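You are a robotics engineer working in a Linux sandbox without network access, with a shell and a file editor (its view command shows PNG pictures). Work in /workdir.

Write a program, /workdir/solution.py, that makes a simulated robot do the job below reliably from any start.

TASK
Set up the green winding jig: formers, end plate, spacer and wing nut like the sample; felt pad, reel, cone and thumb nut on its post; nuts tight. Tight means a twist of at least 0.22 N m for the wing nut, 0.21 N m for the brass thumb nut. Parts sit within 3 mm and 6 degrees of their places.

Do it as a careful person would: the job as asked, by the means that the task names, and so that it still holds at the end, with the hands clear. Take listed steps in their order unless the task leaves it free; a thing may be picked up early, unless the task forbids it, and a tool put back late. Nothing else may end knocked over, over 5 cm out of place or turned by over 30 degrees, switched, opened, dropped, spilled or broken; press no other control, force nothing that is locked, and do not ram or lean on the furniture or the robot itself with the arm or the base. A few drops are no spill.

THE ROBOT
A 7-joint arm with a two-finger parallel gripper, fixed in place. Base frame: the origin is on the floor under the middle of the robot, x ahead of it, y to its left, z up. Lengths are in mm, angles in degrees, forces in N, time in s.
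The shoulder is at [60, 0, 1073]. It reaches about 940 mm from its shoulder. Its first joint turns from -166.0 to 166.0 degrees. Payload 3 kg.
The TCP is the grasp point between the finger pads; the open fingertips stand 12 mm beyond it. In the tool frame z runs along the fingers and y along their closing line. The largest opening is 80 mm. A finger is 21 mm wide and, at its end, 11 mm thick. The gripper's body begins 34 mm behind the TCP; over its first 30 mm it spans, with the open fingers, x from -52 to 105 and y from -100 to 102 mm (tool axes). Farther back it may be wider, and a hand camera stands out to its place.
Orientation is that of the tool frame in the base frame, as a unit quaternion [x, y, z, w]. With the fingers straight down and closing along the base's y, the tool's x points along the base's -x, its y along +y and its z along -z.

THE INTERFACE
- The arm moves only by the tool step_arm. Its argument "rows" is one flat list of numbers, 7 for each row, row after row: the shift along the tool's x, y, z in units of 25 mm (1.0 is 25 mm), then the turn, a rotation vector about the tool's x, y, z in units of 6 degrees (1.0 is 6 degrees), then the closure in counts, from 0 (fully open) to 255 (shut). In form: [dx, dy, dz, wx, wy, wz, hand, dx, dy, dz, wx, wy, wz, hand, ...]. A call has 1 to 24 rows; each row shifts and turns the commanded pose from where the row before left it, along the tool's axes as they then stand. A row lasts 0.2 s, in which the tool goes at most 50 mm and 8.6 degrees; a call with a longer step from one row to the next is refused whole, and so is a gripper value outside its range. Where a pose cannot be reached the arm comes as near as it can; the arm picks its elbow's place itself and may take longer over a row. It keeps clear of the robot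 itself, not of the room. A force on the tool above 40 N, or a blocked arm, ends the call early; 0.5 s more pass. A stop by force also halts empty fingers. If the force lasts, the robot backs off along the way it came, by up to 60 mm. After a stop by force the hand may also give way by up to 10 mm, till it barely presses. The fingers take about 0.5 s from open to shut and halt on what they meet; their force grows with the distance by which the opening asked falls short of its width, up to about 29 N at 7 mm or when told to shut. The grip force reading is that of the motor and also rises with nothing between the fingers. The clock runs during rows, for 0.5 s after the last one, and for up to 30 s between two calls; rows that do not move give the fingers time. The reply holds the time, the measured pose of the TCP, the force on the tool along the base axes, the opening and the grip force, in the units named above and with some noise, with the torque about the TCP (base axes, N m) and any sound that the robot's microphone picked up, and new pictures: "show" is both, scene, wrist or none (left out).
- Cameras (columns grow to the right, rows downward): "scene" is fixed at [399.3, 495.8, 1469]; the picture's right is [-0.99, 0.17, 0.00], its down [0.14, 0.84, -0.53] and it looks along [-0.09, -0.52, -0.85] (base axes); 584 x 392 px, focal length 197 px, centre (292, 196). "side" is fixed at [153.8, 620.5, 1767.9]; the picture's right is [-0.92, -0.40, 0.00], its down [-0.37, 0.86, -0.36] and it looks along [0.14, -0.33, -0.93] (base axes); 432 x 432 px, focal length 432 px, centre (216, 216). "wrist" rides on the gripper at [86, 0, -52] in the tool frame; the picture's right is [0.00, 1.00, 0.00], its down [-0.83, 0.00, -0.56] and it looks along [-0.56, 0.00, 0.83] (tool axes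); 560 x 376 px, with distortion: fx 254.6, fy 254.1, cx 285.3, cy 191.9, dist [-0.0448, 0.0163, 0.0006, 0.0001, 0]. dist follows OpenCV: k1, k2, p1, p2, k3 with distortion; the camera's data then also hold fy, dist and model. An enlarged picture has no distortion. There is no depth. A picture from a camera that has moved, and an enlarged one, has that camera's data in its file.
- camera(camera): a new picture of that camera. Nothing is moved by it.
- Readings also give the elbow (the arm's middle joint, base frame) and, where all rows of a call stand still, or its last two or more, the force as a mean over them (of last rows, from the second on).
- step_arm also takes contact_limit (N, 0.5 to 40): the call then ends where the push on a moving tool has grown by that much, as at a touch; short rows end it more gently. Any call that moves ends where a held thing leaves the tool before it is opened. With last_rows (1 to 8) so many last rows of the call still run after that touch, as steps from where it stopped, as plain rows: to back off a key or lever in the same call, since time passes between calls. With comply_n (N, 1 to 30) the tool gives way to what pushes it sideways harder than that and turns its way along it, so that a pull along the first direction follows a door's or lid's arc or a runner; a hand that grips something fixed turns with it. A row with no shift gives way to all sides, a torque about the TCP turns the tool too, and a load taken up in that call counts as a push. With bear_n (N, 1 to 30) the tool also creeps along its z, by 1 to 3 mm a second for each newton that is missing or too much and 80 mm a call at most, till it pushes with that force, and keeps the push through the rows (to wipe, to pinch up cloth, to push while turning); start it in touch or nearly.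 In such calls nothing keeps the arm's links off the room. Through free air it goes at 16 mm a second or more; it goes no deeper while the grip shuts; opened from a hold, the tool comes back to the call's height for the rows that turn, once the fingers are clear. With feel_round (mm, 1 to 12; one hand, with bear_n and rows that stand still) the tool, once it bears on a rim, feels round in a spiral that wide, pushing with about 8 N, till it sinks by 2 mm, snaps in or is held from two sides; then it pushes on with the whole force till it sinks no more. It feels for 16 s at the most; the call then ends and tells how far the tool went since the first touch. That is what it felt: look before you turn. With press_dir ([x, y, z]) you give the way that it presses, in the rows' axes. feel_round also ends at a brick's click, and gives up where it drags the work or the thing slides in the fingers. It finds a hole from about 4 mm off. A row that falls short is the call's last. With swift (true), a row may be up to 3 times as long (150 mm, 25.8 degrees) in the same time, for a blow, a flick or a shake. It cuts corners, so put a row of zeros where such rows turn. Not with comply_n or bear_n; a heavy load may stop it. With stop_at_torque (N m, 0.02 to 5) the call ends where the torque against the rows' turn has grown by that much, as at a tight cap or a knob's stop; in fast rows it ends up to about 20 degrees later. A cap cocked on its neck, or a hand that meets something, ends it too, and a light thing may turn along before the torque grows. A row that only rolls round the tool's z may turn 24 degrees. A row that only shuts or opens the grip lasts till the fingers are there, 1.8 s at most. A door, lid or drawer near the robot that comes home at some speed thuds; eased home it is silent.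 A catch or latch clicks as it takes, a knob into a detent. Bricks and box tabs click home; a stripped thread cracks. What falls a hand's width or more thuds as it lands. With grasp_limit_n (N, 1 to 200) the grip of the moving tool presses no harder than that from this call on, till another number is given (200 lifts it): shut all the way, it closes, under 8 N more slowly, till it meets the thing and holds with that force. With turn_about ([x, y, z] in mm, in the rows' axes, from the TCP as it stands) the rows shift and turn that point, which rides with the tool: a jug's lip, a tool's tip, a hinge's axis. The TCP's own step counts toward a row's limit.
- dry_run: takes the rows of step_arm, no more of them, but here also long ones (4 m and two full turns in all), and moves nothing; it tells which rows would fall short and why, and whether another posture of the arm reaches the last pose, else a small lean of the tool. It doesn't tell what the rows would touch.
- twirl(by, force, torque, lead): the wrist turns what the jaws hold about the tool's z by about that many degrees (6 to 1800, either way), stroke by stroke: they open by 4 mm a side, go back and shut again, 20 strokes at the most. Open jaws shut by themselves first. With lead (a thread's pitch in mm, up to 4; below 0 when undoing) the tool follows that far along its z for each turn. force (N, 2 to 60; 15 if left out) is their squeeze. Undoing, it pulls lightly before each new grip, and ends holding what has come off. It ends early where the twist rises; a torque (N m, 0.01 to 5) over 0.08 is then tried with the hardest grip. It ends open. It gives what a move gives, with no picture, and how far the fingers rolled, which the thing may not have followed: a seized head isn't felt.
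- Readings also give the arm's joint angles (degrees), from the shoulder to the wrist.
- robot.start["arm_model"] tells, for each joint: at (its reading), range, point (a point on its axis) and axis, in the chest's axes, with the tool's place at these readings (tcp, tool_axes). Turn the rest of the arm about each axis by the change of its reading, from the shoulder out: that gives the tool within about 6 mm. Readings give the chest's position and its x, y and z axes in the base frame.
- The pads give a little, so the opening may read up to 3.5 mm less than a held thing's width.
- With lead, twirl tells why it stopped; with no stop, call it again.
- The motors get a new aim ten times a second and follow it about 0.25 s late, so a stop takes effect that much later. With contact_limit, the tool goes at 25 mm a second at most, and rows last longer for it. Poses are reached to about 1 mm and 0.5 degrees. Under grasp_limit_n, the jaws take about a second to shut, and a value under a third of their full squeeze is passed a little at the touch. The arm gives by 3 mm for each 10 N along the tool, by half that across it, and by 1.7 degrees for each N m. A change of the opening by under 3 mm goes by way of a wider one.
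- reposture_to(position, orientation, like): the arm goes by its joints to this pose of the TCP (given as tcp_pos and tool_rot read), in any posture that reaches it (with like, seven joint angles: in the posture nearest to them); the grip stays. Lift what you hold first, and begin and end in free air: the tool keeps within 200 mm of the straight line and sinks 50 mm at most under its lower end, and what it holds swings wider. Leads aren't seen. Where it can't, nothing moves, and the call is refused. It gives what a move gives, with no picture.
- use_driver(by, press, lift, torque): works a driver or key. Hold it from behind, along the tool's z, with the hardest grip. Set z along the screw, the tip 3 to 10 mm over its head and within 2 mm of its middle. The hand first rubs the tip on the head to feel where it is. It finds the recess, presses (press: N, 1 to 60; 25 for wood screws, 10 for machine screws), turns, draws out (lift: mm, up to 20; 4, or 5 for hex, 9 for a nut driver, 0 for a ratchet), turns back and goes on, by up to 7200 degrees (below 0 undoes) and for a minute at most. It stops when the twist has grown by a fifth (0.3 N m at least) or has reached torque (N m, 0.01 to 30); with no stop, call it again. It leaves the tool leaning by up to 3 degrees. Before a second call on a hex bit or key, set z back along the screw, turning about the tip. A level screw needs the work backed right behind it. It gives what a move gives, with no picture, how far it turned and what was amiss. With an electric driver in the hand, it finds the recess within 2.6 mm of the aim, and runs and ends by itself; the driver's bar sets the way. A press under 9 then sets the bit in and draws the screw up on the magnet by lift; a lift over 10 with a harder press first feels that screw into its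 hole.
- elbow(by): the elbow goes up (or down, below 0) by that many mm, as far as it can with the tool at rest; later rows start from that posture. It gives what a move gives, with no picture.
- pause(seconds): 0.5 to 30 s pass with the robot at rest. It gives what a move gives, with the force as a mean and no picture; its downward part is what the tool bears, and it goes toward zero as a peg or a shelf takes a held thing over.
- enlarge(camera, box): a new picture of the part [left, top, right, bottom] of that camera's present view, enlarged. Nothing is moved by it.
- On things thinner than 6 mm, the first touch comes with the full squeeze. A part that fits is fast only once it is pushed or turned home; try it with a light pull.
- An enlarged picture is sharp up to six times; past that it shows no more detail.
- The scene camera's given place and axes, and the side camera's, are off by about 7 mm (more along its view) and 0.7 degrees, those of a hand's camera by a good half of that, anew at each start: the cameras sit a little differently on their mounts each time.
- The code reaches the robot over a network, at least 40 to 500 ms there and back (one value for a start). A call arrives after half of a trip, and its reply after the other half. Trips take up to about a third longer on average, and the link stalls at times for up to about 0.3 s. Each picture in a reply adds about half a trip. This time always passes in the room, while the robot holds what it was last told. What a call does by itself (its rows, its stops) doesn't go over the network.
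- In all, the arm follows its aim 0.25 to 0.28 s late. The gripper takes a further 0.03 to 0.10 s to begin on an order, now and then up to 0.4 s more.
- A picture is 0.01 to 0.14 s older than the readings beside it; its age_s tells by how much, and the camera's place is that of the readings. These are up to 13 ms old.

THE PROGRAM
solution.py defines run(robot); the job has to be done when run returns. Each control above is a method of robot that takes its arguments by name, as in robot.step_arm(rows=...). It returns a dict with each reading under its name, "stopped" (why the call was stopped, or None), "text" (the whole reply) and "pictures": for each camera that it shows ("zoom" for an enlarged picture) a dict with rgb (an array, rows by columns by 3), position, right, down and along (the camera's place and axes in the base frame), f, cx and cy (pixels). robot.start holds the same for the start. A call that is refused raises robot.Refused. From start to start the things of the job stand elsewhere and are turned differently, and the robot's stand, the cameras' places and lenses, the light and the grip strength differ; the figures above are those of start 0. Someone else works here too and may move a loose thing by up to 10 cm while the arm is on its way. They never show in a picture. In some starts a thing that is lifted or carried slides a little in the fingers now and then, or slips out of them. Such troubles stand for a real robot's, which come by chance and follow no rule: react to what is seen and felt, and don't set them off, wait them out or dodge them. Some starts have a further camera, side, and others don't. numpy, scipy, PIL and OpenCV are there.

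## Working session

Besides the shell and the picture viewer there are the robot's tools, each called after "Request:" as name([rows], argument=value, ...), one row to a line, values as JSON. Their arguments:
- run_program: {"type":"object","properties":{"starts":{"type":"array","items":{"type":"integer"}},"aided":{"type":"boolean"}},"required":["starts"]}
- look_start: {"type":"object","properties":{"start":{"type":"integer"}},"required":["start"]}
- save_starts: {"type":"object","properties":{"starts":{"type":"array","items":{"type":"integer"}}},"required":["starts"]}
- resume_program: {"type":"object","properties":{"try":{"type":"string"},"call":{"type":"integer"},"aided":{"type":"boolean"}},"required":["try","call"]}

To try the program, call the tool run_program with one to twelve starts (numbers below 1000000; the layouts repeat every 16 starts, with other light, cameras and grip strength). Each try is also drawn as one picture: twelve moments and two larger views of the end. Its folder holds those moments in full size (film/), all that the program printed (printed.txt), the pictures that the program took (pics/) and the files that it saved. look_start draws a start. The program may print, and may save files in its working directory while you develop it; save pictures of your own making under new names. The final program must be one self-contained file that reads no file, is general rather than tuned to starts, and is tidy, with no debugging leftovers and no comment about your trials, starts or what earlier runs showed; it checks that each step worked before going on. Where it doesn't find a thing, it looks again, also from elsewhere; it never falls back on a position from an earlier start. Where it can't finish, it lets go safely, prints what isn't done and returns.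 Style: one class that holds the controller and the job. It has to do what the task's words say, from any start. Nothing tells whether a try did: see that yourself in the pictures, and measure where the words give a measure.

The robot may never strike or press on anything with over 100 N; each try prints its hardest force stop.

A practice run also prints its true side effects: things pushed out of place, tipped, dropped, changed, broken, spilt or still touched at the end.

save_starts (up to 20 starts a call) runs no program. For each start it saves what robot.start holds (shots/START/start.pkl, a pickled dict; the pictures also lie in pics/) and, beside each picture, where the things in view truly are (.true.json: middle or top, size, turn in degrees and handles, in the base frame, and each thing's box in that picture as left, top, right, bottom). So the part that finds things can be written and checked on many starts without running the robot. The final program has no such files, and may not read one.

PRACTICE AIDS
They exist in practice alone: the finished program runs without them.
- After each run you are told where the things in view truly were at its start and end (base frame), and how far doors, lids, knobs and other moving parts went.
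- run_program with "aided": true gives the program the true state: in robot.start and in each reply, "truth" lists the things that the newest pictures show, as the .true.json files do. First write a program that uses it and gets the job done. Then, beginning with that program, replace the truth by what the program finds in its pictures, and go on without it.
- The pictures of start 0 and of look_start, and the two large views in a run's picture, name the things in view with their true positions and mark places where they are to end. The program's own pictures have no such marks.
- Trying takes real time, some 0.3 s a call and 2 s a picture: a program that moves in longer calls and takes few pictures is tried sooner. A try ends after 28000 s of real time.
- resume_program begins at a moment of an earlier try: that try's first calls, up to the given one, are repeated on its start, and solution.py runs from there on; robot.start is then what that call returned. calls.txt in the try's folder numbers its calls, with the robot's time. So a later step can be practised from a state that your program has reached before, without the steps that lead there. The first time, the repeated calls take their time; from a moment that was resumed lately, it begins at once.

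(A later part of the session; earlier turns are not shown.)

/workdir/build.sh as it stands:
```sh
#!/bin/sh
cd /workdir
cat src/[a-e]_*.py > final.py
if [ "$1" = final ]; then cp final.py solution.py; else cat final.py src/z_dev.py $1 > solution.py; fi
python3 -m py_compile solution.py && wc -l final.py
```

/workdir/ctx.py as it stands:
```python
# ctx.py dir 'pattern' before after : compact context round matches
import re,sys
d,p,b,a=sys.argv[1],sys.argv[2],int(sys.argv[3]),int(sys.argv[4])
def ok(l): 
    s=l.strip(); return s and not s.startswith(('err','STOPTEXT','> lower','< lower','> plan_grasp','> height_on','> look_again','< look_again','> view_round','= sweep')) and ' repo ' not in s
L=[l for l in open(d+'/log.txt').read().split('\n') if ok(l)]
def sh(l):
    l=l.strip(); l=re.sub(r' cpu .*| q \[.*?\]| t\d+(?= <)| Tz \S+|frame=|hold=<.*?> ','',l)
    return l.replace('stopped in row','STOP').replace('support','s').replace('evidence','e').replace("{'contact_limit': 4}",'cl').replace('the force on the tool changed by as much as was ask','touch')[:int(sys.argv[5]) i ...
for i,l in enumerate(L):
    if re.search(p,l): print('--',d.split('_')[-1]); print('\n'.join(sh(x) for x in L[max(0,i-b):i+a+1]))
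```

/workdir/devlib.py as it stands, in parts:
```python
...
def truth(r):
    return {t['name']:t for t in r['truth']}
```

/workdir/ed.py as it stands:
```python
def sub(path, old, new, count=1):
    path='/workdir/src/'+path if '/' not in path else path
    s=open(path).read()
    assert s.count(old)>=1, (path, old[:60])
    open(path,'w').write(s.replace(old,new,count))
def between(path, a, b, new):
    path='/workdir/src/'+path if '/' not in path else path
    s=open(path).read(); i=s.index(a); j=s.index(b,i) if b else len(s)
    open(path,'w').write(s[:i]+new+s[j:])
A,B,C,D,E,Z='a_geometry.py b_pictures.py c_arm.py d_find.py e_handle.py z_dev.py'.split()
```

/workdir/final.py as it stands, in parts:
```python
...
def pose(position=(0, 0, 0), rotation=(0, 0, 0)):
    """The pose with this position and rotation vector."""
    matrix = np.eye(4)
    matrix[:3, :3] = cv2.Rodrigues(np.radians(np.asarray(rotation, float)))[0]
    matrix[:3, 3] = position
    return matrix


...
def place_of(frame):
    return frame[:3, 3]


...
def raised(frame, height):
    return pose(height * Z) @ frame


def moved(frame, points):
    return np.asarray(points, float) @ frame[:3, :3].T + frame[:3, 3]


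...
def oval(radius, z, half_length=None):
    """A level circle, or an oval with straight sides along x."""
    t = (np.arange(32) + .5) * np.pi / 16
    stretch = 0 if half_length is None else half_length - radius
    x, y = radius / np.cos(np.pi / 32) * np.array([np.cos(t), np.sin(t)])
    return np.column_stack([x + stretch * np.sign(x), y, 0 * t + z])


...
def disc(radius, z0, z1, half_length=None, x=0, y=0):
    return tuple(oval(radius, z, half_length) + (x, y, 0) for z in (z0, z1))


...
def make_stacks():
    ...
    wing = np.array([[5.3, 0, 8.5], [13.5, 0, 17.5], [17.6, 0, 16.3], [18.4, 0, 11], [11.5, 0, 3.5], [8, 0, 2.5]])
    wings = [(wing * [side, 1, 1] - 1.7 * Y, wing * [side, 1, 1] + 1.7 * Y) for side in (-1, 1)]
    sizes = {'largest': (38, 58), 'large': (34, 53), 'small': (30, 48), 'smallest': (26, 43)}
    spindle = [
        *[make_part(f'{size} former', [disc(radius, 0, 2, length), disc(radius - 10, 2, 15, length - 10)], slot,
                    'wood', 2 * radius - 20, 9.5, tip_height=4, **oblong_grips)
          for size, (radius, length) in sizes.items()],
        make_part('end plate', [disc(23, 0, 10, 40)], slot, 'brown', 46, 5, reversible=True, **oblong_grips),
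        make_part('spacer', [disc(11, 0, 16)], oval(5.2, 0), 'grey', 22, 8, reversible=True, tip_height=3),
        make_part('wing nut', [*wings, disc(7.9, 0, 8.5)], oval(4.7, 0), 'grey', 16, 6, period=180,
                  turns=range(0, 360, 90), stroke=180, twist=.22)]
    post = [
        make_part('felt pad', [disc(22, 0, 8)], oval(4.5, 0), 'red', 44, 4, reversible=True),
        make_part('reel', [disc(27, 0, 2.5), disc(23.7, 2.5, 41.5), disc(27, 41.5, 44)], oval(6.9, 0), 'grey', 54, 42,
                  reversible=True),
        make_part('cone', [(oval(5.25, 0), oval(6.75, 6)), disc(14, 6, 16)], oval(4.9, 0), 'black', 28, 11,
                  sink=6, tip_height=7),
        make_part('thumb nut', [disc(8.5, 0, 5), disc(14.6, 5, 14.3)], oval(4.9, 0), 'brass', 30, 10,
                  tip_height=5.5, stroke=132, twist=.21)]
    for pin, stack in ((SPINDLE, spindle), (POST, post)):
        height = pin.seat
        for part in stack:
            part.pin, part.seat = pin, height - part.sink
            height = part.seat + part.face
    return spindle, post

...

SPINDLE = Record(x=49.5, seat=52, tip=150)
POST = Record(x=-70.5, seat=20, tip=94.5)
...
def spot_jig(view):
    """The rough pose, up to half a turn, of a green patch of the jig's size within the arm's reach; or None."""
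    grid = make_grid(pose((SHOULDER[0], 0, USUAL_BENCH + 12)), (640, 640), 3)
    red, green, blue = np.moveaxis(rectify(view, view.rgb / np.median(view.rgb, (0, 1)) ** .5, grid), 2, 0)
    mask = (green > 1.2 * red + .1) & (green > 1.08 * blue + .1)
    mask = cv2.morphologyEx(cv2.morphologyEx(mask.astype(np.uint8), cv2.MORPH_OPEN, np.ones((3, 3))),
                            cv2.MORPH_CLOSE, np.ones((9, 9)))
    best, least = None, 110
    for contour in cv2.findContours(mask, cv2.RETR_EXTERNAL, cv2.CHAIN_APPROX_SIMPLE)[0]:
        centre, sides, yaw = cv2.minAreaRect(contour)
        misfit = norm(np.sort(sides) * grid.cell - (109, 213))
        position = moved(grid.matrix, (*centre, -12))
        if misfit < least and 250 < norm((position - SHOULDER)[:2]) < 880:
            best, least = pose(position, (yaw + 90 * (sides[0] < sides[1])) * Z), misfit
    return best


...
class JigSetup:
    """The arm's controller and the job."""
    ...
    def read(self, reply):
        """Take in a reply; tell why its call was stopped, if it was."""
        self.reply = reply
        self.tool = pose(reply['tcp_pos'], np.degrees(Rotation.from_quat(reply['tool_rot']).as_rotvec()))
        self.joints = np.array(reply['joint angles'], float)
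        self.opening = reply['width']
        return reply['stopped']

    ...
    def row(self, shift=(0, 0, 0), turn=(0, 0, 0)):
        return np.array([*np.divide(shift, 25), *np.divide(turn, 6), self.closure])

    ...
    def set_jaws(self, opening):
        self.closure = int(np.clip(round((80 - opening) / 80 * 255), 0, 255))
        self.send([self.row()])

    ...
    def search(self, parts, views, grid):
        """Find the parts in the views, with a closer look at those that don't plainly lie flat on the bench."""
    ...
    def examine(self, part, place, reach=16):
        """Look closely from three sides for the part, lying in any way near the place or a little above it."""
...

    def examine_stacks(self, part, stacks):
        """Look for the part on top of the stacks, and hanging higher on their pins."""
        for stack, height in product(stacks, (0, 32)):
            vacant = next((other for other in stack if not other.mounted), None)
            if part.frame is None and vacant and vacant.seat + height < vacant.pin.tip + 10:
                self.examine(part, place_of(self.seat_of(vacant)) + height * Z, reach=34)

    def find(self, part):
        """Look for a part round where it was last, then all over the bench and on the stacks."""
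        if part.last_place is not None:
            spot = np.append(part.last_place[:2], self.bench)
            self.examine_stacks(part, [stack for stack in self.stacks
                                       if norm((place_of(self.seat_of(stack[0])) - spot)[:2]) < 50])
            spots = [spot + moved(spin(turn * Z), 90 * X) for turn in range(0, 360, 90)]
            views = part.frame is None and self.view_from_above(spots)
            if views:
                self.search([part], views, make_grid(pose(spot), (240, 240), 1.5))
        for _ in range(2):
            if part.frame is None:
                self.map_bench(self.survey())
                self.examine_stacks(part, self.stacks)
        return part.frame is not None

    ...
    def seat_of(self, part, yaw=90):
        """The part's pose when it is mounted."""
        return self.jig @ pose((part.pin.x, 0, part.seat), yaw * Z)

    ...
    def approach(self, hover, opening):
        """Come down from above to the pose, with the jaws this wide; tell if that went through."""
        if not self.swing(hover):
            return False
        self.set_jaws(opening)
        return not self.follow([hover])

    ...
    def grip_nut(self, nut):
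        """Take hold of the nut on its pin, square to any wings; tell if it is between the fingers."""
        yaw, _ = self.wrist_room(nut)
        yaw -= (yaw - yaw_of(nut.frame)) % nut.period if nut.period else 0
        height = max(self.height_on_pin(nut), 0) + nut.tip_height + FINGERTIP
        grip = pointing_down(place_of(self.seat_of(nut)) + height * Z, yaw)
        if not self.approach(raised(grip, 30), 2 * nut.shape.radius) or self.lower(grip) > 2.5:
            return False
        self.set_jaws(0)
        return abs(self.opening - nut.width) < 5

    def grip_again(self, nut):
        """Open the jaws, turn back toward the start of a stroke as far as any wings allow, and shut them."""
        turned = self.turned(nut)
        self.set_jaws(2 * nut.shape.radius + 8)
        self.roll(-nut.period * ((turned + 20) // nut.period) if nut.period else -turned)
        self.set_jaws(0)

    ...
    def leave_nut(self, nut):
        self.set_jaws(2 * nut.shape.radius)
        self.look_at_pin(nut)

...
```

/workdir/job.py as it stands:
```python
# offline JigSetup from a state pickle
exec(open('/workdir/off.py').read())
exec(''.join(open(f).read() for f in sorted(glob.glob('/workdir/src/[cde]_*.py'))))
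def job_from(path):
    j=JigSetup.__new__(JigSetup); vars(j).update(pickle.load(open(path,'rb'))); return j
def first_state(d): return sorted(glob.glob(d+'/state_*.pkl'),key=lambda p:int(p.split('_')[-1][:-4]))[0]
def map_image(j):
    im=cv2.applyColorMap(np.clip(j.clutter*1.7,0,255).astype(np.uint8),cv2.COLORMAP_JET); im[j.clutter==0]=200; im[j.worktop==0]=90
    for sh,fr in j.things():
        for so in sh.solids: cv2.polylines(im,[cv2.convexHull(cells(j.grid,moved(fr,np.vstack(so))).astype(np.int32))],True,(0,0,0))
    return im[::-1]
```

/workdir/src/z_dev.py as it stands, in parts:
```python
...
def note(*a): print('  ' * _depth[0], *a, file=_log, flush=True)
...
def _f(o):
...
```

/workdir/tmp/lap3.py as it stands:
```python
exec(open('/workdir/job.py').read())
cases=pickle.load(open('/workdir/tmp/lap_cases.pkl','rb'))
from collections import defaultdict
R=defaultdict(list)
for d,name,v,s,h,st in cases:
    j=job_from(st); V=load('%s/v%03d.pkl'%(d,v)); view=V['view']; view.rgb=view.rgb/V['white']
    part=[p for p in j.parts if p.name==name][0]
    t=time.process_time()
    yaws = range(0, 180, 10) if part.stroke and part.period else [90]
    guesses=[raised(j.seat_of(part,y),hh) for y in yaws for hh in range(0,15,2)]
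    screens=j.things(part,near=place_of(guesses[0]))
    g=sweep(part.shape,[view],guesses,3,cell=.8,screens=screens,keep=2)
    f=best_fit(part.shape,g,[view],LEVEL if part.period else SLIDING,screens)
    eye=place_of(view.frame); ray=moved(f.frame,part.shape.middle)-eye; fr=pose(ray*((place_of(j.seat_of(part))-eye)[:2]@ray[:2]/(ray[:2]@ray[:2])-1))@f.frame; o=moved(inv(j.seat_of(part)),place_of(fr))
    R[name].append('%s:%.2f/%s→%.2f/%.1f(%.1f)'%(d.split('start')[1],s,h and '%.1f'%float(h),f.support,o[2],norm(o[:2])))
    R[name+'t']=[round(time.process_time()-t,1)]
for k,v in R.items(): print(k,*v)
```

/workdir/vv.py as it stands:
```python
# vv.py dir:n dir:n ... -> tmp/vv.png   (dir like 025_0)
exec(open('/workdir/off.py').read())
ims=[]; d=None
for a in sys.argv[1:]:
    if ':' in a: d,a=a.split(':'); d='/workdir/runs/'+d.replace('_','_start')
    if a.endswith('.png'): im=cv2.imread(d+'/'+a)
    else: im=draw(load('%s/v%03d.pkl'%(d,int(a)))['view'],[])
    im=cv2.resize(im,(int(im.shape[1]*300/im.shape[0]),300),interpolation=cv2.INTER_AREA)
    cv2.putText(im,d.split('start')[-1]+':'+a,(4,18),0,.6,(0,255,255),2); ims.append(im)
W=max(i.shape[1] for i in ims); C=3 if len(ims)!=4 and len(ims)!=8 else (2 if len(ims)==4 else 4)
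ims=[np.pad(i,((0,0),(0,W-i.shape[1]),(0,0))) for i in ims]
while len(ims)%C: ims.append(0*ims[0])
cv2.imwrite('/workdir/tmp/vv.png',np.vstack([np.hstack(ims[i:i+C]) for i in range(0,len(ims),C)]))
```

View /workdir/tmp/vv.png

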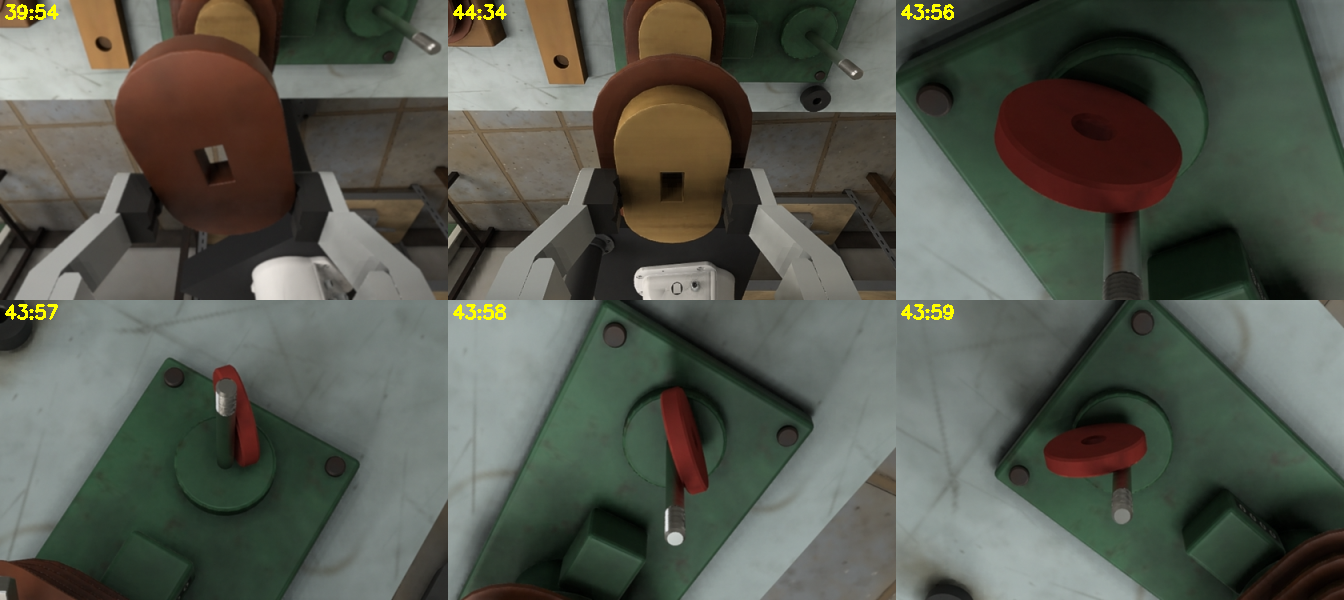

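```bash
cd /workdir && cat > tmp/e2.py <<'EOF'
from ed import *
sub(A,"[disc(11, 0, 16)], oval(5.2, 0)","[disc(10.7, 0, 16)], oval(5.2, 0)")
sub(A,"[disc(22, 0, 8)], oval(4.5, 0), 'red', 44","[disc(21.1, 0, 8)], oval(5.5, 0), 'red', 44")
sub(A,"[disc(8.5, 0, 5), disc(14.6, 5, 14.3)], oval(4.9, 0)","[disc(8.5, 0, 4), disc(14, 4, 14)], oval(5.1, 0)")
sub(E,"self.approach(raised(grip, 30), 2 * nut.shape.radius)","self.approach(raised(grip, 30), 2 * nut.shape.radius + 10)")
sub(E,"self.set_jaws(2 * nut.shape.radius + 8)","self.set_jaws(2 * nut.shape.radius + 10)")
sub(E,"self.set_jaws(2 * nut.shape.radius)\n","self.set_jaws(2 * nut.shape.radius + 10)\n")
between(D,"    def examine_stacks(","    def find(self",'''    def examine_stacks(self, part, stacks):
        """Look for the part on top of the stacks, hanging higher on their pins, and on the jig's base round them."""
        for stack in stacks:
            pin = stack[0].pin
            top = next((other.seat for other in stack if not other.mounted), pin.tip)
            for height, reach in ((top, 34), (BASE_HEIGHT, 60), (top + 32, 34)):
                if part.frame is None and height < pin.tip:
                    self.examine(part, moved(self.jig, (pin.x, 0, height)), reach)

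''')
sub(D,"if norm((place_of(self.seat_of(stack[0])) - spot)[:2]) < 50])","if norm((place_of(self.seat_of(stack[0])) - spot)[:2]) < 70])")
sub(A,"SPINDLE = Record(x=49.5","BASE_HEIGHT = 12\nSPINDLE = Record(x=49.5")
sub(B,"USUAL_BENCH + 12)","USUAL_BENCH + BASE_HEIGHT)")
sub(B,"(*centre, -12)","(*centre, -BASE_HEIGHT)")
EOF
PYTHONPATH=. python3 tmp/e2.py; python3 tmp/hd.py | grep -E 'spacer|felt|thumb'; python3 tmp/lap3.py | sed 's/→/>/g' | grep -E '^(felt|thumb|spacer)' | sed 's/[0-9]*:[0-9.]*\/[-0-9.None]*>//g'; grep -h -A1 'step 1 .* w 2[0-9.]* [2-4][0-9]' runs/030_start3[3-9]/log.txt | grep -c . ; cat tmp/x2.py | head -30
```

```text
spacer median [-0.04  0.49  0.42  0.96] mad [0.42 0.6  0.35 0.02]
felt pad median [-0.86  0.3   0.83  0.9 ] mad [0.92 1.21 0.61 0.03]
thumb nut median [-0.07  0.21  0.17  0.94] mad [0.71 1.18 0.34 0.03]
spacer 0.88/-0.2(0.1) 0.84/0.6(0.5) 0.94/-0.3(0.2) 0.87/0.1(0.0) 0.86/-0.9(0.1) 0.94/-0.8(0.5) 0.88/-0.1(0.2)
spacert 0.1
felt pad 0.86/-1.0(0.3) 0.89/-1.1(0.2) 0.79/-0.5(0.4) 0.92/-0.8(0.7) 0.88/-1.4(0.1) 0.88/-0.9(0.5) 0.73/-1.2(0.5)
felt padt 0.1
thumb nut 0.74/6.6(0.0) 0.77/1.6(0.3) 0.70/0.0(0.1) 0.74/7.1(0.1) 0.79/0.7(0.2) 0.73/-0.4(0.3) 0.77/6.9(0.0) 0.75/-0.2(0.1) 0.71/-0.2(0.1) 0.71/-0.5(0.3) 0.70/-0.2(0.2) 0.72/7.4(0.6) 0.76/2.6(0.5) 0.71/0.3(0.5) 0.76/6.2(0.0) 0.80/1.1(0.2) 0.71/-0.7(0.2) 0.72/6.4(0.2) 0.74/1.2(0.2) 0.73/-0.5(0.0) 0.72/-0.4(0.0) 0.72/-0.4(0.0) 0.75/6.3(0.4) 0.74/0.9(0.0) 0.71/-0.3(0.2) 0.71/-0.4(0.1)
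thumb nutt 0.2
371

def run(robot):
    job = JigSetup.__new__(JigSetup); vars(job).update(_pickle.load(open('/workdir/runs/025_start0/state_felt_pad_283.pkl', 'rb')))
    job.robot = _Spy(robot); job.read(robot.start); job.aim = job.tool; job.closure = int((80 - job.opening) / 80 * 255)
    def show(tag): print(tag, _f(job.tool), job.reply['ft_force'], job.reply['torque'], job.reply['stopped'])
    top = job.tool; show('start')
    for k in range(3):
        job.lower(raised(top, 774 - top[2, 3])); show('lower')
        if job.reply['stopped']:
            job.send([job.row(1.5 * Z), job.row(1.5 * Z)] + [job.row()] * 3); show('push')
            job.robot.camera(camera='scene'); job.robot.camera(camera='side'); job.robot.camera(camera='wrist')
        job.follow([top])
```

```bash
cd /workdir && cat > tmp/xdrop.py <<'EOF'

import random as _random
_NAMES={'spacer':'aluminium spacer','felt pad':'red felt pad','reel':'copper reel','cone':'black cone','thumb nut':'brass thumb nut'}
_dropped = set(); _rng = [None]; _armed = [False]
_put = JigSetup.put_on_pin; _send3 = JigSetup.send; _carry = JigSetup.carry; _find = JigSetup.find
def _put2(self):
    if _rng[0] is None: _rng[0] = _random.Random(int(1000 * self.jig[0, 3]))
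    name = self.held.part.name
    if name not in _dropped and _rng[0].random() < (.5 if 'former' in name else 1):
        _armed[0] = True
    _dropped.add(name)
    try: return _put(self)
    finally: _armed[0] = False
def _send4(self, rows, **k):
    if _armed[0]:
        _armed[0] = False
        n = _rng[0].randint(2, len(rows) - 1)
        rows = [np.array(r) for r in rows] + [self.row()] * 5
        wide = int(max(0, (80 - self.opening - 8) / 80 * 255))
        rows[n][6] = rows[n + 1][6] = wide
        rows = rows[:n + 2] + [self.row()] * 3
        r = _send3(self, rows, **k)
        note('FORCED', self.held.part.name, _f(self.tool), 'jig', _f(place_of(inv(self.jig) @ self.tool)))
        if self.opening > self.held.part.width - 6: note('STILLHELD'); return 'forced'
        return r
    return _send3(self, rows, **k)
def _find2(self, part):
    n = self.robot.n; self.robot.truth.pop(_NAMES.get(part.name, part.name), None)
    r = _find(self, part)
    t = self.robot.truth.get(_NAMES.get(part.name, part.name))
    note('FOUND', part.name, r and _f(part.frame @ pose(part.shape.middle)), 'TRUE', t and (t['centre'], t.get('yaw'), t.get('tilt'), 'jig', _f(moved(inv(self.jig), t['centre']))), 'calls', self.robot.n - n)
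    return r
JigSetup.put_on_pin = _put2; JigSetup.send = _send4; JigSetup.find = _find2
EOF
./build.sh tmp/xdrop.py
```

```text
1347 final.py
```

Request:
run_program(starts=[48,49,50,52,55,57,61,62], aided=true)

```text
start 48: the program ran to its end; ended at 1128 s after 562 calls; force stops 0; side effects: none; picture: runs/031_start48/film.png
truly, at the start (base frame, mm): largest former middle [484.0, 265.0, 767.0], turned -32.0 degrees; large former middle [326.0, 416.0, 767.0], turned 106.0 degrees; small former middle [557.0, 146.0, 767.0], turned -103.0 degrees; smallest former middle [395.0, 324.0, 767.0], turned -39.0 degrees; end plate middle [372.0, 531.0, 765.0], turned -139.0 degrees; aluminium spacer middle [472.0, 511.0, 768.0], turned -56.0 degrees; red felt pad middle [550.0, 366.0, 764.0], turned -57.0 degrees; copper reel middle [602.0, 320.0, 782.0], turned -45.0 degrees; black cone middle [243.0, 615.0, 770.0], turned -157.0 degrees; wing nut middle [447.0, 445.0, 768.0], turned 58.0 degrees; brass thumb nut middle [230.0, 446.0, 773.0], turned 8.0 degrees; cone holder middle [85.0, 679.0, 768.0], turned 45.0 degrees
truly, at the end (base frame, mm): largest former middle [161.0, 603.0, 820.0], turned -45.0 degrees; large former middle [175.0, 485.0, 775.0], turned 109.0 degrees; small former middle [557.0, 146.0, 767.0], turned -103.0 degrees; smallest former middle [395.0, 324.0, 767.0], turned -39.0 degrees; end plate middle [372.0, 531.0, 765.0], turned -139.0 degrees; aluminium spacer middle [472.0, 511.0, 768.0], turned -56.0 degrees; red felt pad middle [246.0, 518.0, 784.0], turned -147.0 degrees; copper reel middle [246.0, 518.0, 810.0], turned 14.0 degrees; black cone middle [444.0, 717.0, 768.0], turned 29.0 degrees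; wing nut middle [447.0, 445.0, 768.0], turned 58.0 degrees; brass thumb nut middle [471.0, 384.0, 767.0], turned -64.0 degrees; plastic tub middle [512.0, 696.0, 803.0], turned 141.0 degrees; parts tray middle [318.0, 813.0, 772.0], turned 135.0 degrees; leather wallet middle [559.0, 895.0, 774.0], turned 121.0 degrees; slot insulating paper middle [468.0, 946.0, 760.0]; rewound fan stator middle [707.0, 566.0, 837.0], turned -155.0 degrees
Not done: mounting the large former; mounting the small former; mounting the smallest former; mounting the end plate; mounting the spacer; mounting the wing nut; mounting the cone; mounting the thumb nut; tightening the wing nut; tightening the thumb nut

start 49: the program ran to its end; ended at 1307 s after 581 calls; force stops 0; side effects: none; picture: runs/031_start49/film.png
truly, at the start (base frame, mm): largest former middle [677.0, 255.0, 767.0], turned 21.0 degrees; large former middle [523.0, 203.0, 767.0], turned 152.0 degrees; small former middle [863.0, 11.0, 767.0], turned -29.0 degrees; smallest former middle [643.0, 92.0, 767.0], turned -144.0 degrees; end plate middle [561.0, 391.0, 765.0], turned 55.0 degrees; aluminium spacer middle [715.0, 36.0, 768.0], turned -93.0 degrees; red felt pad middle [774.0, -64.0, 764.0], turned -4.0 degrees; copper reel middle [729.0, 142.0, 782.0], turned -55.0 degrees; black cone middle [489.0, 461.0, 768.0], turned 13.0 degrees; wing nut middle [555.0, 306.0, 768.0], turned 103.0 degrees; brass thumb nut middle [408.0, 540.0, 767.0], turned 96.0 degrees; sample former set middle [265.0, 569.0, 823.0], turned -45.0 degrees; cone holder middle [340.0, 506.0, 768.0], turned 37.0 degrees
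truly, at the end (base frame, mm): largest former middle [500.0, 458.0, 767.0], turned -124.0 degrees; large former middle [523.0, 203.0, 767.0], turned 152.0 degrees; small former middle [863.0, 11.0, 767.0], turned -29.0 degrees; smallest former middle [643.0, 92.0, 767.0], turned -144.0 degrees; end plate middle [561.0, 391.0, 765.0], turned 55.0 degrees; aluminium spacer middle [715.0, 36.0, 768.0], turned -93.0 degrees; red felt pad middle [459.0, 306.0, 784.0], turned 177.0 degrees; copper reel middle [458.0, 305.0, 810.0], turned 174.0 degrees; black cone middle [458.0, 305.0, 834.0], turned -52.0 degrees; wing nut middle [555.0, 306.0, 768.0], turned 103.0 degrees; brass thumb nut middle [458.0, 305.0, 849.0], turned 126.0 degrees; cone holder middle [340.0, 507.0, 768.0], turned 37.0 degrees; plastic tub middle [714.0, 488.0, 803.0], turned 135.0 degrees; sample former set middle [265.0, 569.0, 823.0], turned -45.0 degrees; parts tray middle [531.0, 603.0, 772.0], turned 136.0 degrees
Not done: mounting the largest former; mounting the large former; mounting the small former; mounting the smallest former; mounting the end plate; mounting the spacer; mounting the wing nut; tightening the wing nut

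start 50: the program ran to its end; ended at 1500 s after 748 calls; force stops 0; side effects: cw plate on the floor; picture: runs/031_start50/film.png
truly, at the start (base frame, mm): largest former middle [701.0, -307.0, 767.0], turned -93.0 degrees; large former middle [825.0, -70.0, 767.0], turned -59.0 degrees; small former middle [691.0, -468.0, 767.0], turned 180.0 degrees; smallest former middle [689.0, -166.0, 767.0], turned 83.0 degrees; end plate middle [807.0, 100.0, 765.0], turned -162.0 degrees; aluminium spacer middle [697.0, -98.0, 768.0], turned 125.0 degrees; red felt pad middle [773.0, -495.0, 764.0], turned -141.0 degrees; copper reel middle [791.0, -415.0, 782.0], turned -82.0 degrees; black cone middle [844.0, 62.0, 773.0], turned 53.0 degrees; wing nut middle [798.0, -222.0, 768.0], turned 49.0 degrees; brass thumb nut middle [768.0, 186.0, 767.0], turned -114.0 degrees
truly, at the end (base frame, mm): largest former middle [690.0, 112.0, 820.0], turned -90.0 degrees; large former middle [690.0, 112.0, 834.0], turned -90.0 degrees; small former middle [690.0, 112.0, 849.0], turned -90.0 degrees; smallest former middle [690.0, 112.0, 864.0], turned 90.0 degrees; end plate middle [377.0, 224.0, 5.0], turned -173.0 degrees; aluminium spacer middle [697.0, -98.0, 768.0], turned 125.0 degrees; red felt pad middle [690.0, -8.0, 784.0], turned -95.0 degrees; copper reel middle [690.0, -8.0, 810.0], turned 120.0 degrees; black cone middle [690.0, -8.0, 834.0], turned 109.0 degrees; wing nut middle [798.0, -222.0, 768.0], turned 49.0 degrees; brass thumb nut middle [690.0, -8.0, 849.0], turned -53.0 degrees; cone holder middle [690.0, 220.0, 768.0], turned 0.0 degrees; plastic tub middle [1000.0, -60.0, 803.0], turned 90.0 degrees; parts tray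 middle [950.0, 150.0, 772.0], turned 90.0 degrees; sample former set middle [740.0, 315.0, 823.0], turned -90.0 degrees
Not done: mounting the end plate; mounting the spacer; mounting the wing nut; tightening the wing nut

start 52: the program ran to its end; ended at 2917 s after 1388 calls; force stops 1, the hardest at 40 N; side effects: none; picture: runs/031_start52/film.png
truly, at the start (base frame, mm): largest former middle [301.0, 535.0, 767.0], turned 57.0 degrees; large former middle [200.0, 454.0, 767.0], turned -116.0 degrees; small former middle [366.0, 240.0, 767.0], turned -55.0 degrees; smallest former middle [287.0, 330.0, 767.0], turned -54.0 degrees; end plate middle [394.0, 429.0, 765.0], turned -46.0 degrees; aluminium spacer middle [122.0, 390.0, 768.0], turned 160.0 degrees; red felt pad middle [486.0, 261.0, 764.0], turned 5.0 degrees; copper reel middle [455.0, 152.0, 782.0], turned 114.0 degrees; black cone middle [43.0, 686.0, 768.0], turned 64.0 degrees; wing nut middle [215.0, 609.0, 768.0], turned 125.0 degrees; brass thumb nut middle [149.0, 479.0, 775.0], turned -114.0 degrees; plastic tub middle [361.0, 700.0, 803.0], turned 135.0 degrees
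truly, at the end (base frame, mm): largest former middle [20.0, 603.0, 820.0], turned 136.0 degrees; large former middle [120.0, 608.0, 774.0], turned 46.0 degrees; small former middle [366.0, 240.0, 767.0], turned -55.0 degrees; smallest former middle [287.0, 330.0, 767.0], turned -54.0 degrees; end plate middle [394.0, 429.0, 765.0], turned -46.0 degrees; aluminium spacer middle [122.0, 390.0, 768.0], turned 160.0 degrees; red felt pad middle [105.0, 517.0, 784.0], turned 68.0 degrees; copper reel middle [106.0, 518.0, 810.0], turned -94.0 degrees; black cone middle [85.0, 558.0, 786.0], turned 62.0 degrees; wing nut middle [215.0, 609.0, 768.0], turned 125.0 degrees; brass thumb nut middle [317.0, 425.0, 767.0], turned -6.0 degrees; cone holder middle [-57.0, 679.0, 768.0], turned 45.0 degrees; sample former set middle [-88.0, 781.0, 823.0], turned -45.0 degrees; parts tray middle [177.0, 813.0, 772.0], turned 135.0 degrees; plastic tub middle [361.0, 700.0, 803.0], turned 135.0 degrees
Not done: mounting the large former; mounting the small former; mounting the smallest former; mounting the end plate; mounting the spacer; mounting the wing nut; mounting the cone; mounting the thumb nut; tightening the wing nut; tightening the thumb nut

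start 55: the program ran to its end; ended at 2057 s after 881 calls; force stops 0; side effects: none; picture: runs/031_start55/film.png
truly, at the start (base frame, mm): largest former middle [181.0, -638.0, 767.0], turned -128.0 degrees; large former middle [367.0, -426.0, 767.0], turned -96.0 degrees; small former middle [98.0, -708.0, 767.0], turned 70.0 degrees; smallest former middle [237.0, -538.0, 767.0], turned 132.0 degrees; end plate middle [553.0, -447.0, 765.0], turned 57.0 degrees; aluminium spacer middle [288.0, -613.0, 768.0], turned 13.0 degrees; red felt pad middle [392.0, -631.0, 764.0], turned -63.0 degrees; copper reel middle [202.0, -770.0, 782.0], turned -140.0 degrees; black cone middle [447.0, -526.0, 768.0], turned 74.0 degrees; wing nut middle [337.0, -678.0, 768.0], turned -3.0 degrees; brass thumb nut middle [571.0, -363.0, 767.0], turned 144.0 degrees; cone holder middle [608.0, -226.0, 768.0], turned -45.0 degrees; sample former set middle [711.0, -195.0, 823.0], turned -135.0 degrees
truly, at the end (base frame, mm): largest former middle [532.0, -303.0, 820.0], turned -135.0 degrees; large former middle [532.0, -303.0, 834.0], turned -134.0 degrees; small former middle [532.0, -303.0, 849.0], turned 45.0 degrees; smallest former middle [532.0, -303.0, 864.0], turned -135.0 degrees; end plate middle [532.0, -303.0, 877.0], turned 45.0 degrees; aluminium spacer middle [532.0, -303.0, 890.0], turned 6.0 degrees; red felt pad middle [446.0, -388.0, 784.0], turned -4.0 degrees; copper reel middle [447.0, -387.0, 810.0], turned 60.0 degrees; black cone middle [447.0, -387.0, 834.0], turned 115.0 degrees; wing nut middle [503.0, -346.0, 807.0], turned 110.0 degrees; brass thumb nut middle [447.0, -388.0, 849.0], turned -27.0 degrees; cone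 holder middle [608.0, -226.0, 768.0], turned -45.0 degrees; plastic tub middle [629.0, -644.0, 803.0], turned 45.0 degrees; parts tray middle [742.0, -460.0, 772.0], turned 45.0 degrees; sample former set middle [711.0, -195.0, 823.0], turned -135.0 degrees
Not done: mounting the wing nut; tightening the wing nut

start 57: the program ran to its end; ended at 1370 s after 625 calls; force stops 0; side effects: none; picture: runs/031_start57/film.png
truly, at the start (base frame, mm): largest former middle [745.0, 142.0, 767.0], turned -45.0 degrees; large former middle [567.0, 245.0, 767.0], turned -123.0 degrees; small former middle [828.0, 40.0, 767.0], turned -5.0 degrees; smallest former middle [694.0, 289.0, 767.0], turned -59.0 degrees; end plate middle [587.0, 499.0, 765.0], turned -137.0 degrees; aluminium spacer middle [519.0, 541.0, 768.0], turned -152.0 degrees; red felt pad middle [837.0, 286.0, 764.0], turned 97.0 degrees; copper reel middle [629.0, 373.0, 782.0], turned 145.0 degrees; black cone middle [469.0, 594.0, 768.0], turned 177.0 degrees; wing nut middle [874.0, 145.0, 768.0], turned 172.0 degrees; brass thumb nut middle [415.0, 396.0, 770.0], turned -114.0 degrees; cone holder middle [368.0, 537.0, 768.0], turned 45.0 degrees
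truly, at the end (base frame, mm): largest former middle [588.0, 305.0, 797.0], turned -47.0 degrees; large former middle [567.0, 245.0, 767.0], turned -123.0 degrees; small former middle [828.0, 40.0, 767.0], turned -5.0 degrees; smallest former middle [694.0, 289.0, 767.0], turned -59.0 degrees; end plate middle [587.0, 499.0, 765.0], turned -137.0 degrees; aluminium spacer middle [719.0, 227.0, 768.0], turned -152.0 degrees; red felt pad middle [603.0, 296.0, 808.0], turned 126.0 degrees; copper reel middle [629.0, 373.0, 782.0], turned 145.0 degrees; black cone middle [469.0, 594.0, 768.0], turned 177.0 degrees; wing nut middle [874.0, 145.0, 768.0], turned 172.0 degrees; brass thumb nut middle [668.0, 202.0, 767.0], turned -75.0 degrees; cone holder middle [368.0, 537.0, 768.0], turned 45.0 degrees; sample former set middle [336.0, 640.0, 823.0], turned -45.0 degrees
Not done: mounting the largest former; mounting the large former; mounting the small former; mounting the smallest former; mounting the end plate; mounting the spacer; mounting the wing nut; mounting the felt pad; mounting the reel; mounting the cone; mounting the thumb nut; tightening the wing nut; tightening the thumb nut

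start 61: the program ran to its end; ended at 1271 s after 543 calls; force stops 1, the hardest at 40 N; side effects: none; picture: runs/031_start61/film.png
truly, at the start (base frame, mm): largest former middle [599.0, 107.0, 767.0], turned -51.0 degrees; large former middle [429.0, 237.0, 767.0], turned 104.0 degrees; small former middle [665.0, 29.0, 767.0], turned -58.0 degrees; smallest former middle [566.0, 217.0, 767.0], turned -50.0 degrees; end plate middle [448.0, 420.0, 765.0], turned 9.0 degrees; aluminium spacer middle [315.0, 256.0, 768.0], turned 38.0 degrees; red felt pad middle [652.0, 199.0, 764.0], turned -45.0 degrees; copper reel middle [556.0, 334.0, 782.0], turned -138.0 degrees; black cone middle [350.0, 527.0, 768.0], turned 57.0 degrees; wing nut middle [522.0, 148.0, 768.0], turned 157.0 degrees; brass thumb nut middle [91.0, 525.0, 767.0], turned 105.0 degrees
truly, at the end (base frame, mm): largest former middle [267.0, 426.0, 820.0], turned -44.0 degrees; large former middle [267.0, 426.0, 835.0], turned 136.0 degrees; small former middle [310.0, 345.0, 794.0], turned 147.0 degrees; smallest former middle [566.0, 217.0, 767.0], turned -50.0 degrees; end plate middle [448.0, 420.0, 765.0], turned 9.0 degrees; aluminium spacer middle [315.0, 256.0, 768.0], turned 38.0 degrees; red felt pad middle [352.0, 341.0, 794.0], turned -41.0 degrees; copper reel middle [556.0, 334.0, 782.0], turned -138.0 degrees; black cone middle [350.0, 527.0, 768.0], turned 57.0 degrees; wing nut middle [522.0, 148.0, 768.0], turned 157.0 degrees; brass thumb nut middle [91.0, 525.0, 767.0], turned 105.0 degrees; cone holder middle [191.0, 502.0, 768.0], turned 45.0 degrees; plastic tub middle [608.0, 523.0, 803.0], turned 135.0 degrees; parts tray middle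 [424.0, 636.0, 772.0], turned 135.0 degrees; sample former set middle [159.0, 605.0, 823.0], turned -45.0 degrees
Not done: mounting the small former; mounting the smallest former; mounting the end plate; mounting the spacer; mounting the wing nut; mounting the felt pad; mounting the reel; mounting the cone; mounting the thumb nut; tightening the wing nut; tightening the thumb nut

start 62: the program ran to its end; ended at 1714 s after 808 calls; force stops 0; side effects: none; picture: runs/031_start62/film.png
truly, at the start (base frame, mm): largest former middle [239.0, -636.0, 767.0], turned -134.0 degrees; large former middle [418.0, -483.0, 767.0], turned 103.0 degrees; small former middle [154.0, -716.0, 767.0], turned -89.0 degrees; smallest former middle [355.0, -575.0, 767.0], turned -132.0 degrees; end plate middle [626.0, -440.0, 765.0], turned 68.0 degrees; aluminium spacer middle [268.0, -553.0, 768.0], turned -53.0 degrees; red felt pad middle [530.0, -518.0, 764.0], turned 5.0 degrees; copper reel middle [299.0, -762.0, 782.0], turned -134.0 degrees; black cone middle [468.0, -328.0, 768.0], turned -38.0 degrees; wing nut middle [459.0, -596.0, 768.0], turned 88.0 degrees; brass thumb nut middle [650.0, -437.0, 777.0], turned -128.0 degrees
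truly, at the end (base frame, mm): largest former middle [567.0, -338.0, 820.0], turned -135.0 degrees; large former middle [567.0, -338.0, 834.0], turned 45.0 degrees; small former middle [567.0, -338.0, 849.0], turned 45.0 degrees; smallest former middle [434.0, -651.0, 767.0], turned -165.0 degrees; end plate middle [626.0, -440.0, 765.0], turned 68.0 degrees; aluminium spacer middle [268.0, -553.0, 768.0], turned -53.0 degrees; red felt pad middle [482.0, -423.0, 784.0], turned -50.0 degrees; copper reel middle [482.0, -423.0, 810.0], turned -12.0 degrees; black cone middle [482.0, -423.0, 834.0], turned -57.0 degrees; wing nut middle [461.0, -602.0, 768.0], turned -91.0 degrees; brass thumb nut middle [482.0, -423.0, 849.0], turned 117.0 degrees; cone holder middle [643.0, -262.0, 768.0], turned -45.0 degrees; plastic tub middle [665.0, -679.0, 803.0], turned 45.0 degrees; parts tray middle [778.0, -495.0, 772.0], turned 45.0 degrees; sample former set middle [746.0, -230.0, 823.0], turned -135.0 degrees
Not done: mounting the smallest former; mounting the end plate; mounting the spacer; mounting the wing nut; tightening the wing nut
```

```bash
cd /workdir; cat > tmp/fd.py <<'EOF'
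import re,sys
for d in sys.argv[1:]:
    out=[]; cur=None
    for l in open(d+'/log.txt'):
        s=l.strip()
        if s.startswith('FORCED'):
            m=re.match(r'FORCED (.*) <.*jig \[(.*), (.*), (.*)\]',s); out.append('\n  %s@(%.0f %.0f %.0f)'%(m[1],*map(float,m.groups()[1:])))
        elif 'left the tool' in s and s.startswith('STOPTEXT'): out.append('D')
        elif s.startswith('STILLHELD'): out.append('HELD')
        elif s.startswith('FOUND'):
            m=re.search(r'(False|<.*?>) TRUE (.*) calls (\d+)',s)
            t=re.search(r"\], (\S+), (\S+), 'jig', '\[(.*), (.*), (.*)\]'",m[2])
            out.append('[%s true %s n%s]'%('NOTFOUND' if m[1]=='False' else m[1].split()[-1][:-1], t and 't%s (%.0f %.0f %.0f)'%(t[2],*map(float,t.groups()[2:])),m[3]))
        elif s.startswith('< pick_up'): out.append('p' if 'True' in s else 'P!')
        elif s.startswith('< plan_grasp None'): out.append('nograsp')
        elif s.startswith('< set_down'): out.append('s')
        elif s.startswith('< examine ') and out and out[-1] in('p',): out.append('x(%s)'%s.split()[2][0])
        elif s.startswith('< install'): out.append('OK' if 'True' in s else 'FAILED')
        elif 'passed its limit' in s and s.startswith('STOP'): out.append('FORCE')
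    txt=' '.join(out); txt=re.sub(r'(nograsp P! )+','nograsp* ',txt); txt=re.sub(r'(p x\(T\) s )+',lambda m:'ps*%d '%(len(m[0])//9),txt); txt=re.sub(r'(P! ){2,}',lambda m:'P!*%d '%(len(m[0])//3),txt)
    print(d.split('start')[1],txt)
EOF
python3 tmp/fd.py runs/031_start*
```

```text
48 ps*2 p OK P! [t0.0 true t0 (-168 13 6) n10] p 
  large former@(49 1 191) [t22.2 true t23 (-32 15 40) n33] nograsp* FAILED p 
  felt pad@(-141 -23 85) [t0.0 true t0 (-166 -32 4) n9] p x(T) [t0.0 true t13 (-70 -1 42) n7] P! [t7.6 true t14 (-70 -1 40) n7] P! [t11.5 true t14 (-70 -1 40) n7] P! ps*1 p OK p 
  reel@(-190 -32 144) [t0.0 true t0 (-227 -46 22) n9] p OK p 
  cone@(-71 1 136) [t1.3 true t180 (-69 -282 8) n98] P!*3 [t2.4 true t180 (-69 -282 8) n12] P!*2 [t1.2 true t180 (-69 -282 8) n12] P!*4 [t1.6 true t180 (-69 -282 8) n12] P! [t1.7 true t180 (-69 -282 8) n12] P!*2 [t0.7 true t180 (-69 -282 8) n12] P! FAILED
49 p 
  largest former@(-38 -33 162) [NOTFOUND true t180 (7 -138 6) n219] FAILED p 
  felt pad@(-441 28 76) [t0.0 true t0 (-485 33 4) n9] p OK P! [t0.0 true t0 (-447 -67 22) n10] p 
  reel@(-232 -29 81) [t0.0 true t0 (-280 -40 22) n9] p OK P! [t0.0 true t0 (86 -166 8) n10] ps*1 p 
  cone@(-138 -77 92) [t36.6 true t36 (-153 -114 10) n15] p OK p 
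  thumb nut@(82 -101 134) [t0.0 true t0 (97 -111 6) n9] P! ps*1 p OK OK OK
50 P! ps*3 p OK p 
  large former@(-58 -82 142) [t7.3 true t7 (-84 -103 14) n15] p OK p OK p 
  smallest former@(-178 1 84) [t0.0 true t0 (-230 3 7) n9] p OK P!*2 ps*1 p 
  end plate@(-36 7 167) [NOTFOUND true t0 (162 313 -755) n233] FAILED ps*1 p 
  felt pad@(-150 8 86) [t0.0 true t0 (-196 10 4) n9] p OK ps*1 p 
  reel@(-325 12 82) [t0.0 true t0 (-355 9 22) n9] p OK p 
  cone@(-165 -12 92) [t0.0 true t0 (-200 -18 8) n9] p OK p 
  thumb nut@(-169 -55 84) [t0.0 true t0 (-179 -59 7) n9] p OK OK OK
52 P! ps*2 p 
  largest former@(-154 -124 74) [t0.0 true t0 (-193 -151 7) n9] p OK p 
  large former@(50 -1 189) [t5.3 true t162 (-17 -70 15) n221] P!*3 [t8.8 true t162 (-17 -70 15) n220] P! [NOTFOUND true t162 (-17 -70 15) n264] FAILED p 
  felt pad@(-409 -64 74) [t0.0 true t0 (-462 -74 4) n15] p OK p 
  reel@(-380 6 150) [t89.9 true t90 (-381 0 27) n27] ps*1 p OK p 
  cone@(-73 -4 139) [t90.0 true t90 (-27 -14 26) n289] P!*5 FORCE P!*8 FAILED
55 ps*1 p OK p OK p 
  small former@(-207 8 85) [t0.0 true t0 (-250 12 7) n9] p OK p OK p 
  end plate@(29 -14 186) [t0.0 true t0 (-30 -94 5) n27] p OK p 
  spacer@(-32 -7 158) [t0.0 true t0 (-68 -15 28) n6] ps*1 p OK ps*1 p 
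  wing nut@(30 -5 191) [NOTFOUND true t0 (-2 -9 47) n251] FAILED p 
  felt pad@(-71 -2 130) [t26.9 true t154 (-116 -36 13) n12] p OK p 
  reel@(-139 -15 144) [t0.0 true t0 (-175 -25 22) n9] p OK p 
  cone@(-122 -53 110) [t0.0 true t0 (-132 -62 8) n9] p OK p 
  thumb nut@(-92 -8 137) [t0.0 true t180 (-134 -25 7) n21] P! [t0.7 true t180 (-125 -30 7) n16] ps*1 p D s [t90.1 true t90 (-324 -42 15) n15] ps*1 p OK OK OK
57 ps*2 p 
  largest former@(-114 5 135) [NOTFOUND true t15 (-163 8 37) n217] FAILED ps*1 p 
  felt pad@(-127 2 132) [NOTFOUND true t16 (-180 3 48) n273] FAILED
61 p 
  largest former@(-59 -2 153) [t14.4 true t14 (-126 14 20) n12] P! ps*1 p OK p OK p 
  small former@(-36 -0 190) [NOTFOUND true t144 (-37 24 32) n253] FAILED p 
  felt pad@(-201 -45 80) [t0.0 true t0 (-303 -83 18) n15] p x(T) [t8.1 true t13 (-71 0 36) n7] P! [t10.0 true t13 (-71 0 32) n7] P!*5 [t13.5 true t13 (-71 0 34) n7] P!*5 FORCE P! FAILED
62 ps*2 p 
  largest former@(-172 9 107) [t0.0 true t0 (-224 14 22) n15] p OK p OK p OK P! [t0.0 true t0 (-282 -77 7) n10] p 
  smallest former@(-204 -58 85) [NOTFOUND true t20 (-244 -68 16) n233] FAILED p 
  felt pad@(-84 -40 132) [t14.6 true t18 (-94 -73 10) n33] p OK ps*1 p 
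  reel@(-228 -4 126) [t0.0 true t0 (-237 -17 22) n9] p OK p 
  cone@(-170 8 107) [t0.0 true t36 (-207 12 10) n9] P! [t36.7 true t36 (-207 12 10) n16] p OK P! [t0.0 true t0 (-207 -82 7) n10] P!*4 [t0.0 true t0 (-211 -80 7) n10] P! [t0.0 true t0 (-280 -47 7) n10] ps*1 p 
  thumb nut@(-207 4 97) [t0.0 true t0 (-222 3 7) n9] p OK OK OK
```

```bash
cd /workdir && cat > tmp/nf.py <<'EOF'
# for each FOUND with a failure: examine calls near the truth and their best fits
import re,sys,numpy as np
for d in sys.argv[1:]:
    L=open(d+'/log.txt').read().split('\n')
    for i,l in enumerate(L):
        if l.strip().startswith('FOUND') and (' False ' in l or int(l.split()[-1])>60):
            m=re.search(r'TRUE \(\[(.*?)\], (\S+), (\S+),',l)
            if not m: continue
            T=np.array(eval(m[1])); j=i
            while '> find' not in L[j]: j-=1
            print(d.split('start')[1],l.strip()[:30],T,'tilt',m[3]); n=0; shown=0
            for k in range(j,i):
                if '> examine ' in L[k]:
                    n+=1; P=np.array(eval(re.search(r'\[.*\]',L[k])[0]))
                    e=k
                    while '< examine ' not in L[e]: e+=1
                    F=[(float(re.search(r'evidence=([-\d.]+)',x)[1]),re.search(r'<.*> support=\S+',x)[0]) for x in L[k:e] if '= fit' in x and x.count('view')>1]
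                    if np.hypot(*(P-T)[:2])<70 and F and shown<3:
                        shown+=1; print('    exam',n,(P-T).round(),re.search(r'view\d+',''.join(L[k:e]))[0],max(F),[x.split()[2] for x in L[k:e+1] if 'has_colour' in x],L[e].split()[2])
EOF
python3 tmp/nf.py runs/031_start*; grep -c 'left the tool' runs/02[0-4]_start*/log.txt | grep -v ':0'
```

```text
48 FOUND cone <443.9 716.4 768.8  [444. 717. 768.] tilt 180
    exam 9 [-1. -2. -8.] view145 (89.4, '<444.0 716.3 776.0 y-2.2 t1.3> support=0.72') ['True'] True
49 FOUND largest former False TRU [500. 458. 767.] tilt 180
50 FOUND end plate False TRUE ([3 [377. 224.   5.] tilt 0
52 FOUND large former <22.3 603.7 [117. 605. 775.] tilt 162
52 FOUND large former <20.2 603.3 [117. 605. 775.] tilt 162
52 FOUND large former False TRUE  [117. 605. 775.] tilt 162
52 FOUND cone <85.6 557.3 786.6 y [ 85. 558. 786.] tilt 90
    exam 1 [ 21. -41.  40.] view428 (5.97, '<107.0 518.3 837.3 y172.3 t3.7> support=0.39') [] False
    exam 2 [ 21. -41. -14.] view431 (8.27, '<93.6 553.8 787.9 y-34.0 t103.2> support=0.40') [] False
    exam 3 [  1.  21. -26.] view438 (1.0, '<82.3 563.7 771.8 y180.0 t12.4> support=0.40') [] False
55 FOUND wing nut False TRUE ([50 [ 503. -346.  807.] tilt 0
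    exam 1 [30. 43. 91.] view88 (-10.9, '<529.3 -303.1 892.5 y91.5 t7.0> support=0.28') [] False
    exam 2 [ 30.  43. -35.] view91 (9.27, '<502.1 -350.1 797.7 y118.3 t10.2> support=0.42') [] False
    exam 15 [30. 43. 91.] view147 (-12.46, '<529.5 -303.2 892.6 y100.2 t3.1> support=0.27') [] False
57 FOUND largest former False TRU [588. 305. 797.] tilt 15
    exam 4 [ -4.  -7. -37.] view53 (1.43, '<586.8 304.8 788.0 y41.9 t3.1> support=0.35') [] False
    exam 5 [ -6.   3. -37.] view68 (24.23, '<586.8 304.1 788.2 y40.9 t2.9> support=0.38') [] False
    exam 16 [ -6.  -2. -37.] view117 (29.64, '<587.0 304.3 788.3 y41.5 t2.8> support=0.38') [] False
57 FOUND felt pad False TRUE ([60 [603. 296. 808.] tilt 16
    exam 4 [  3.  -5. -48.] view165 (5.57, '<605.2 298.5 790.8 y-119.7 t19.2> support=0.37') [] False
    exam 8 [ -2.   3. -48.] view193 (5.93, '<605.8 297.2 790.9 y-119.0 t17.1> support=0.38') [] False
    exam 23 [ -6.   5. -48.] view251 (0.18, '<606.0 299.0 790.4 y-116.3 t16.0> support=0.35') [] False
61 FOUND small former False TRUE  [311. 349. 793.] tilt 144
    exam 1 [ 41.  -7. -12.] view44 (-50.85, '<318.0 343.9 793.3 y30.2 t0.6> support=0.23') [] False
    exam 2 [ 41.  -7. -20.] view47 (36.22, '<310.8 347.4 801.5 y-123.9 t35.8> support=0.43') [] False
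    exam 3 [41. -7. 20.] view50 (-84.95, '<318.8 348.3 806.9 y62.1 t18.9> support=0.23') [] False
62 FOUND smallest former False TR [ 408. -593.  776.] tilt 20
    exam 1 [  0.  -1. -16.] view64 (72.72, '<408.3 -593.4 777.2 y138.3 t7.1> support=0.53') [] False
    exam 4 [ -1.   0. -16.] view85 (103.57, '<408.8 -592.2 769.0 y-36.9 t19.2> support=0.52') [] False
    exam 16 [  1.   0. -16.] view139 (116.84, '<409.1 -592.0 769.1 y-37.2 t18.9> support=0.54') [] False
runs/024_start3/log.txt:6
runs/024_start5/log.txt:8
```

```bash
cd /workdir && python3 ctx.py runs/031_start52 'FOUND large former <22.3' 16 0 170 | head -20; grep -h -B2 'STOPTEXT.*left the tool' runs/024_start[35]/log.txt | grep -o '> .*\|#[0-9]* step [0-9]*' | head; python3 vv.py 031_62:85 86 87 031_61:47 48 49 031_49:60 031_57:53 031_48:42
```

```text
-- start52
= fit [view151 view152 view153] {<27.7 606.4 799.0 y69.1 t2.6> s=0.35 e=-0.06}
= fit [view151 view152 view153] {<17.8 594.1 801.8 y28.9 t4.8> s=0.38 e=7.13}
= fit [view151 view152 view153] {<12.2 601.4 796.3 y81.5 t7.1> s=0.37 e=3.92}
= fit [view151 view152 view153] {<26.9 609.9 793.7 y-126.4 t13.3> s=0.37 e=3.00}
= fit [view151 view152 view153] {<11.9 583.9 798.6 y-150.9 t25.5> s=0.26 e=-32.86}
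= fit [view151 view152 view153] {<22.5 613.0 796.2 y50.4 t29.0> s=0.32 e=-4.02}
= fit [view151 view152 view153] {<10.5 591.6 801.0 y57.1 t19.1> s=0.27 e=-20.99}
= fit [view151 view152 view153] {<9.7 589.6 790.1 y61.7 t30.5> s=0.29 e=-12.04}
= fit [view151 view152 view153] {<32.9 616.6 787.9 y-125.3 t35.1> s=0.21 e=-26.86}
= fit [view151] {<22.0 604.3 789.9 y48.9 t5.3> s=0.91 e=22.78}
= fit [view152] {<22.0 604.3 789.9 y48.9 t5.3> s=0.26 e=-14.87}
= fit [view153] {<22.0 604.3 789.9 y48.9 t5.3> s=0.97 e=22.41}
= has_colour  True
< examine True
< examine_stacks None
< find True
FOUND large former <22.3 603.7 797.3 y48.9 t5.3> TRUE ([117.0, 605.0, 775.0], 48.0, 162, 'jig', '[-16.6, -70.0, 15.0]') calls 221
```

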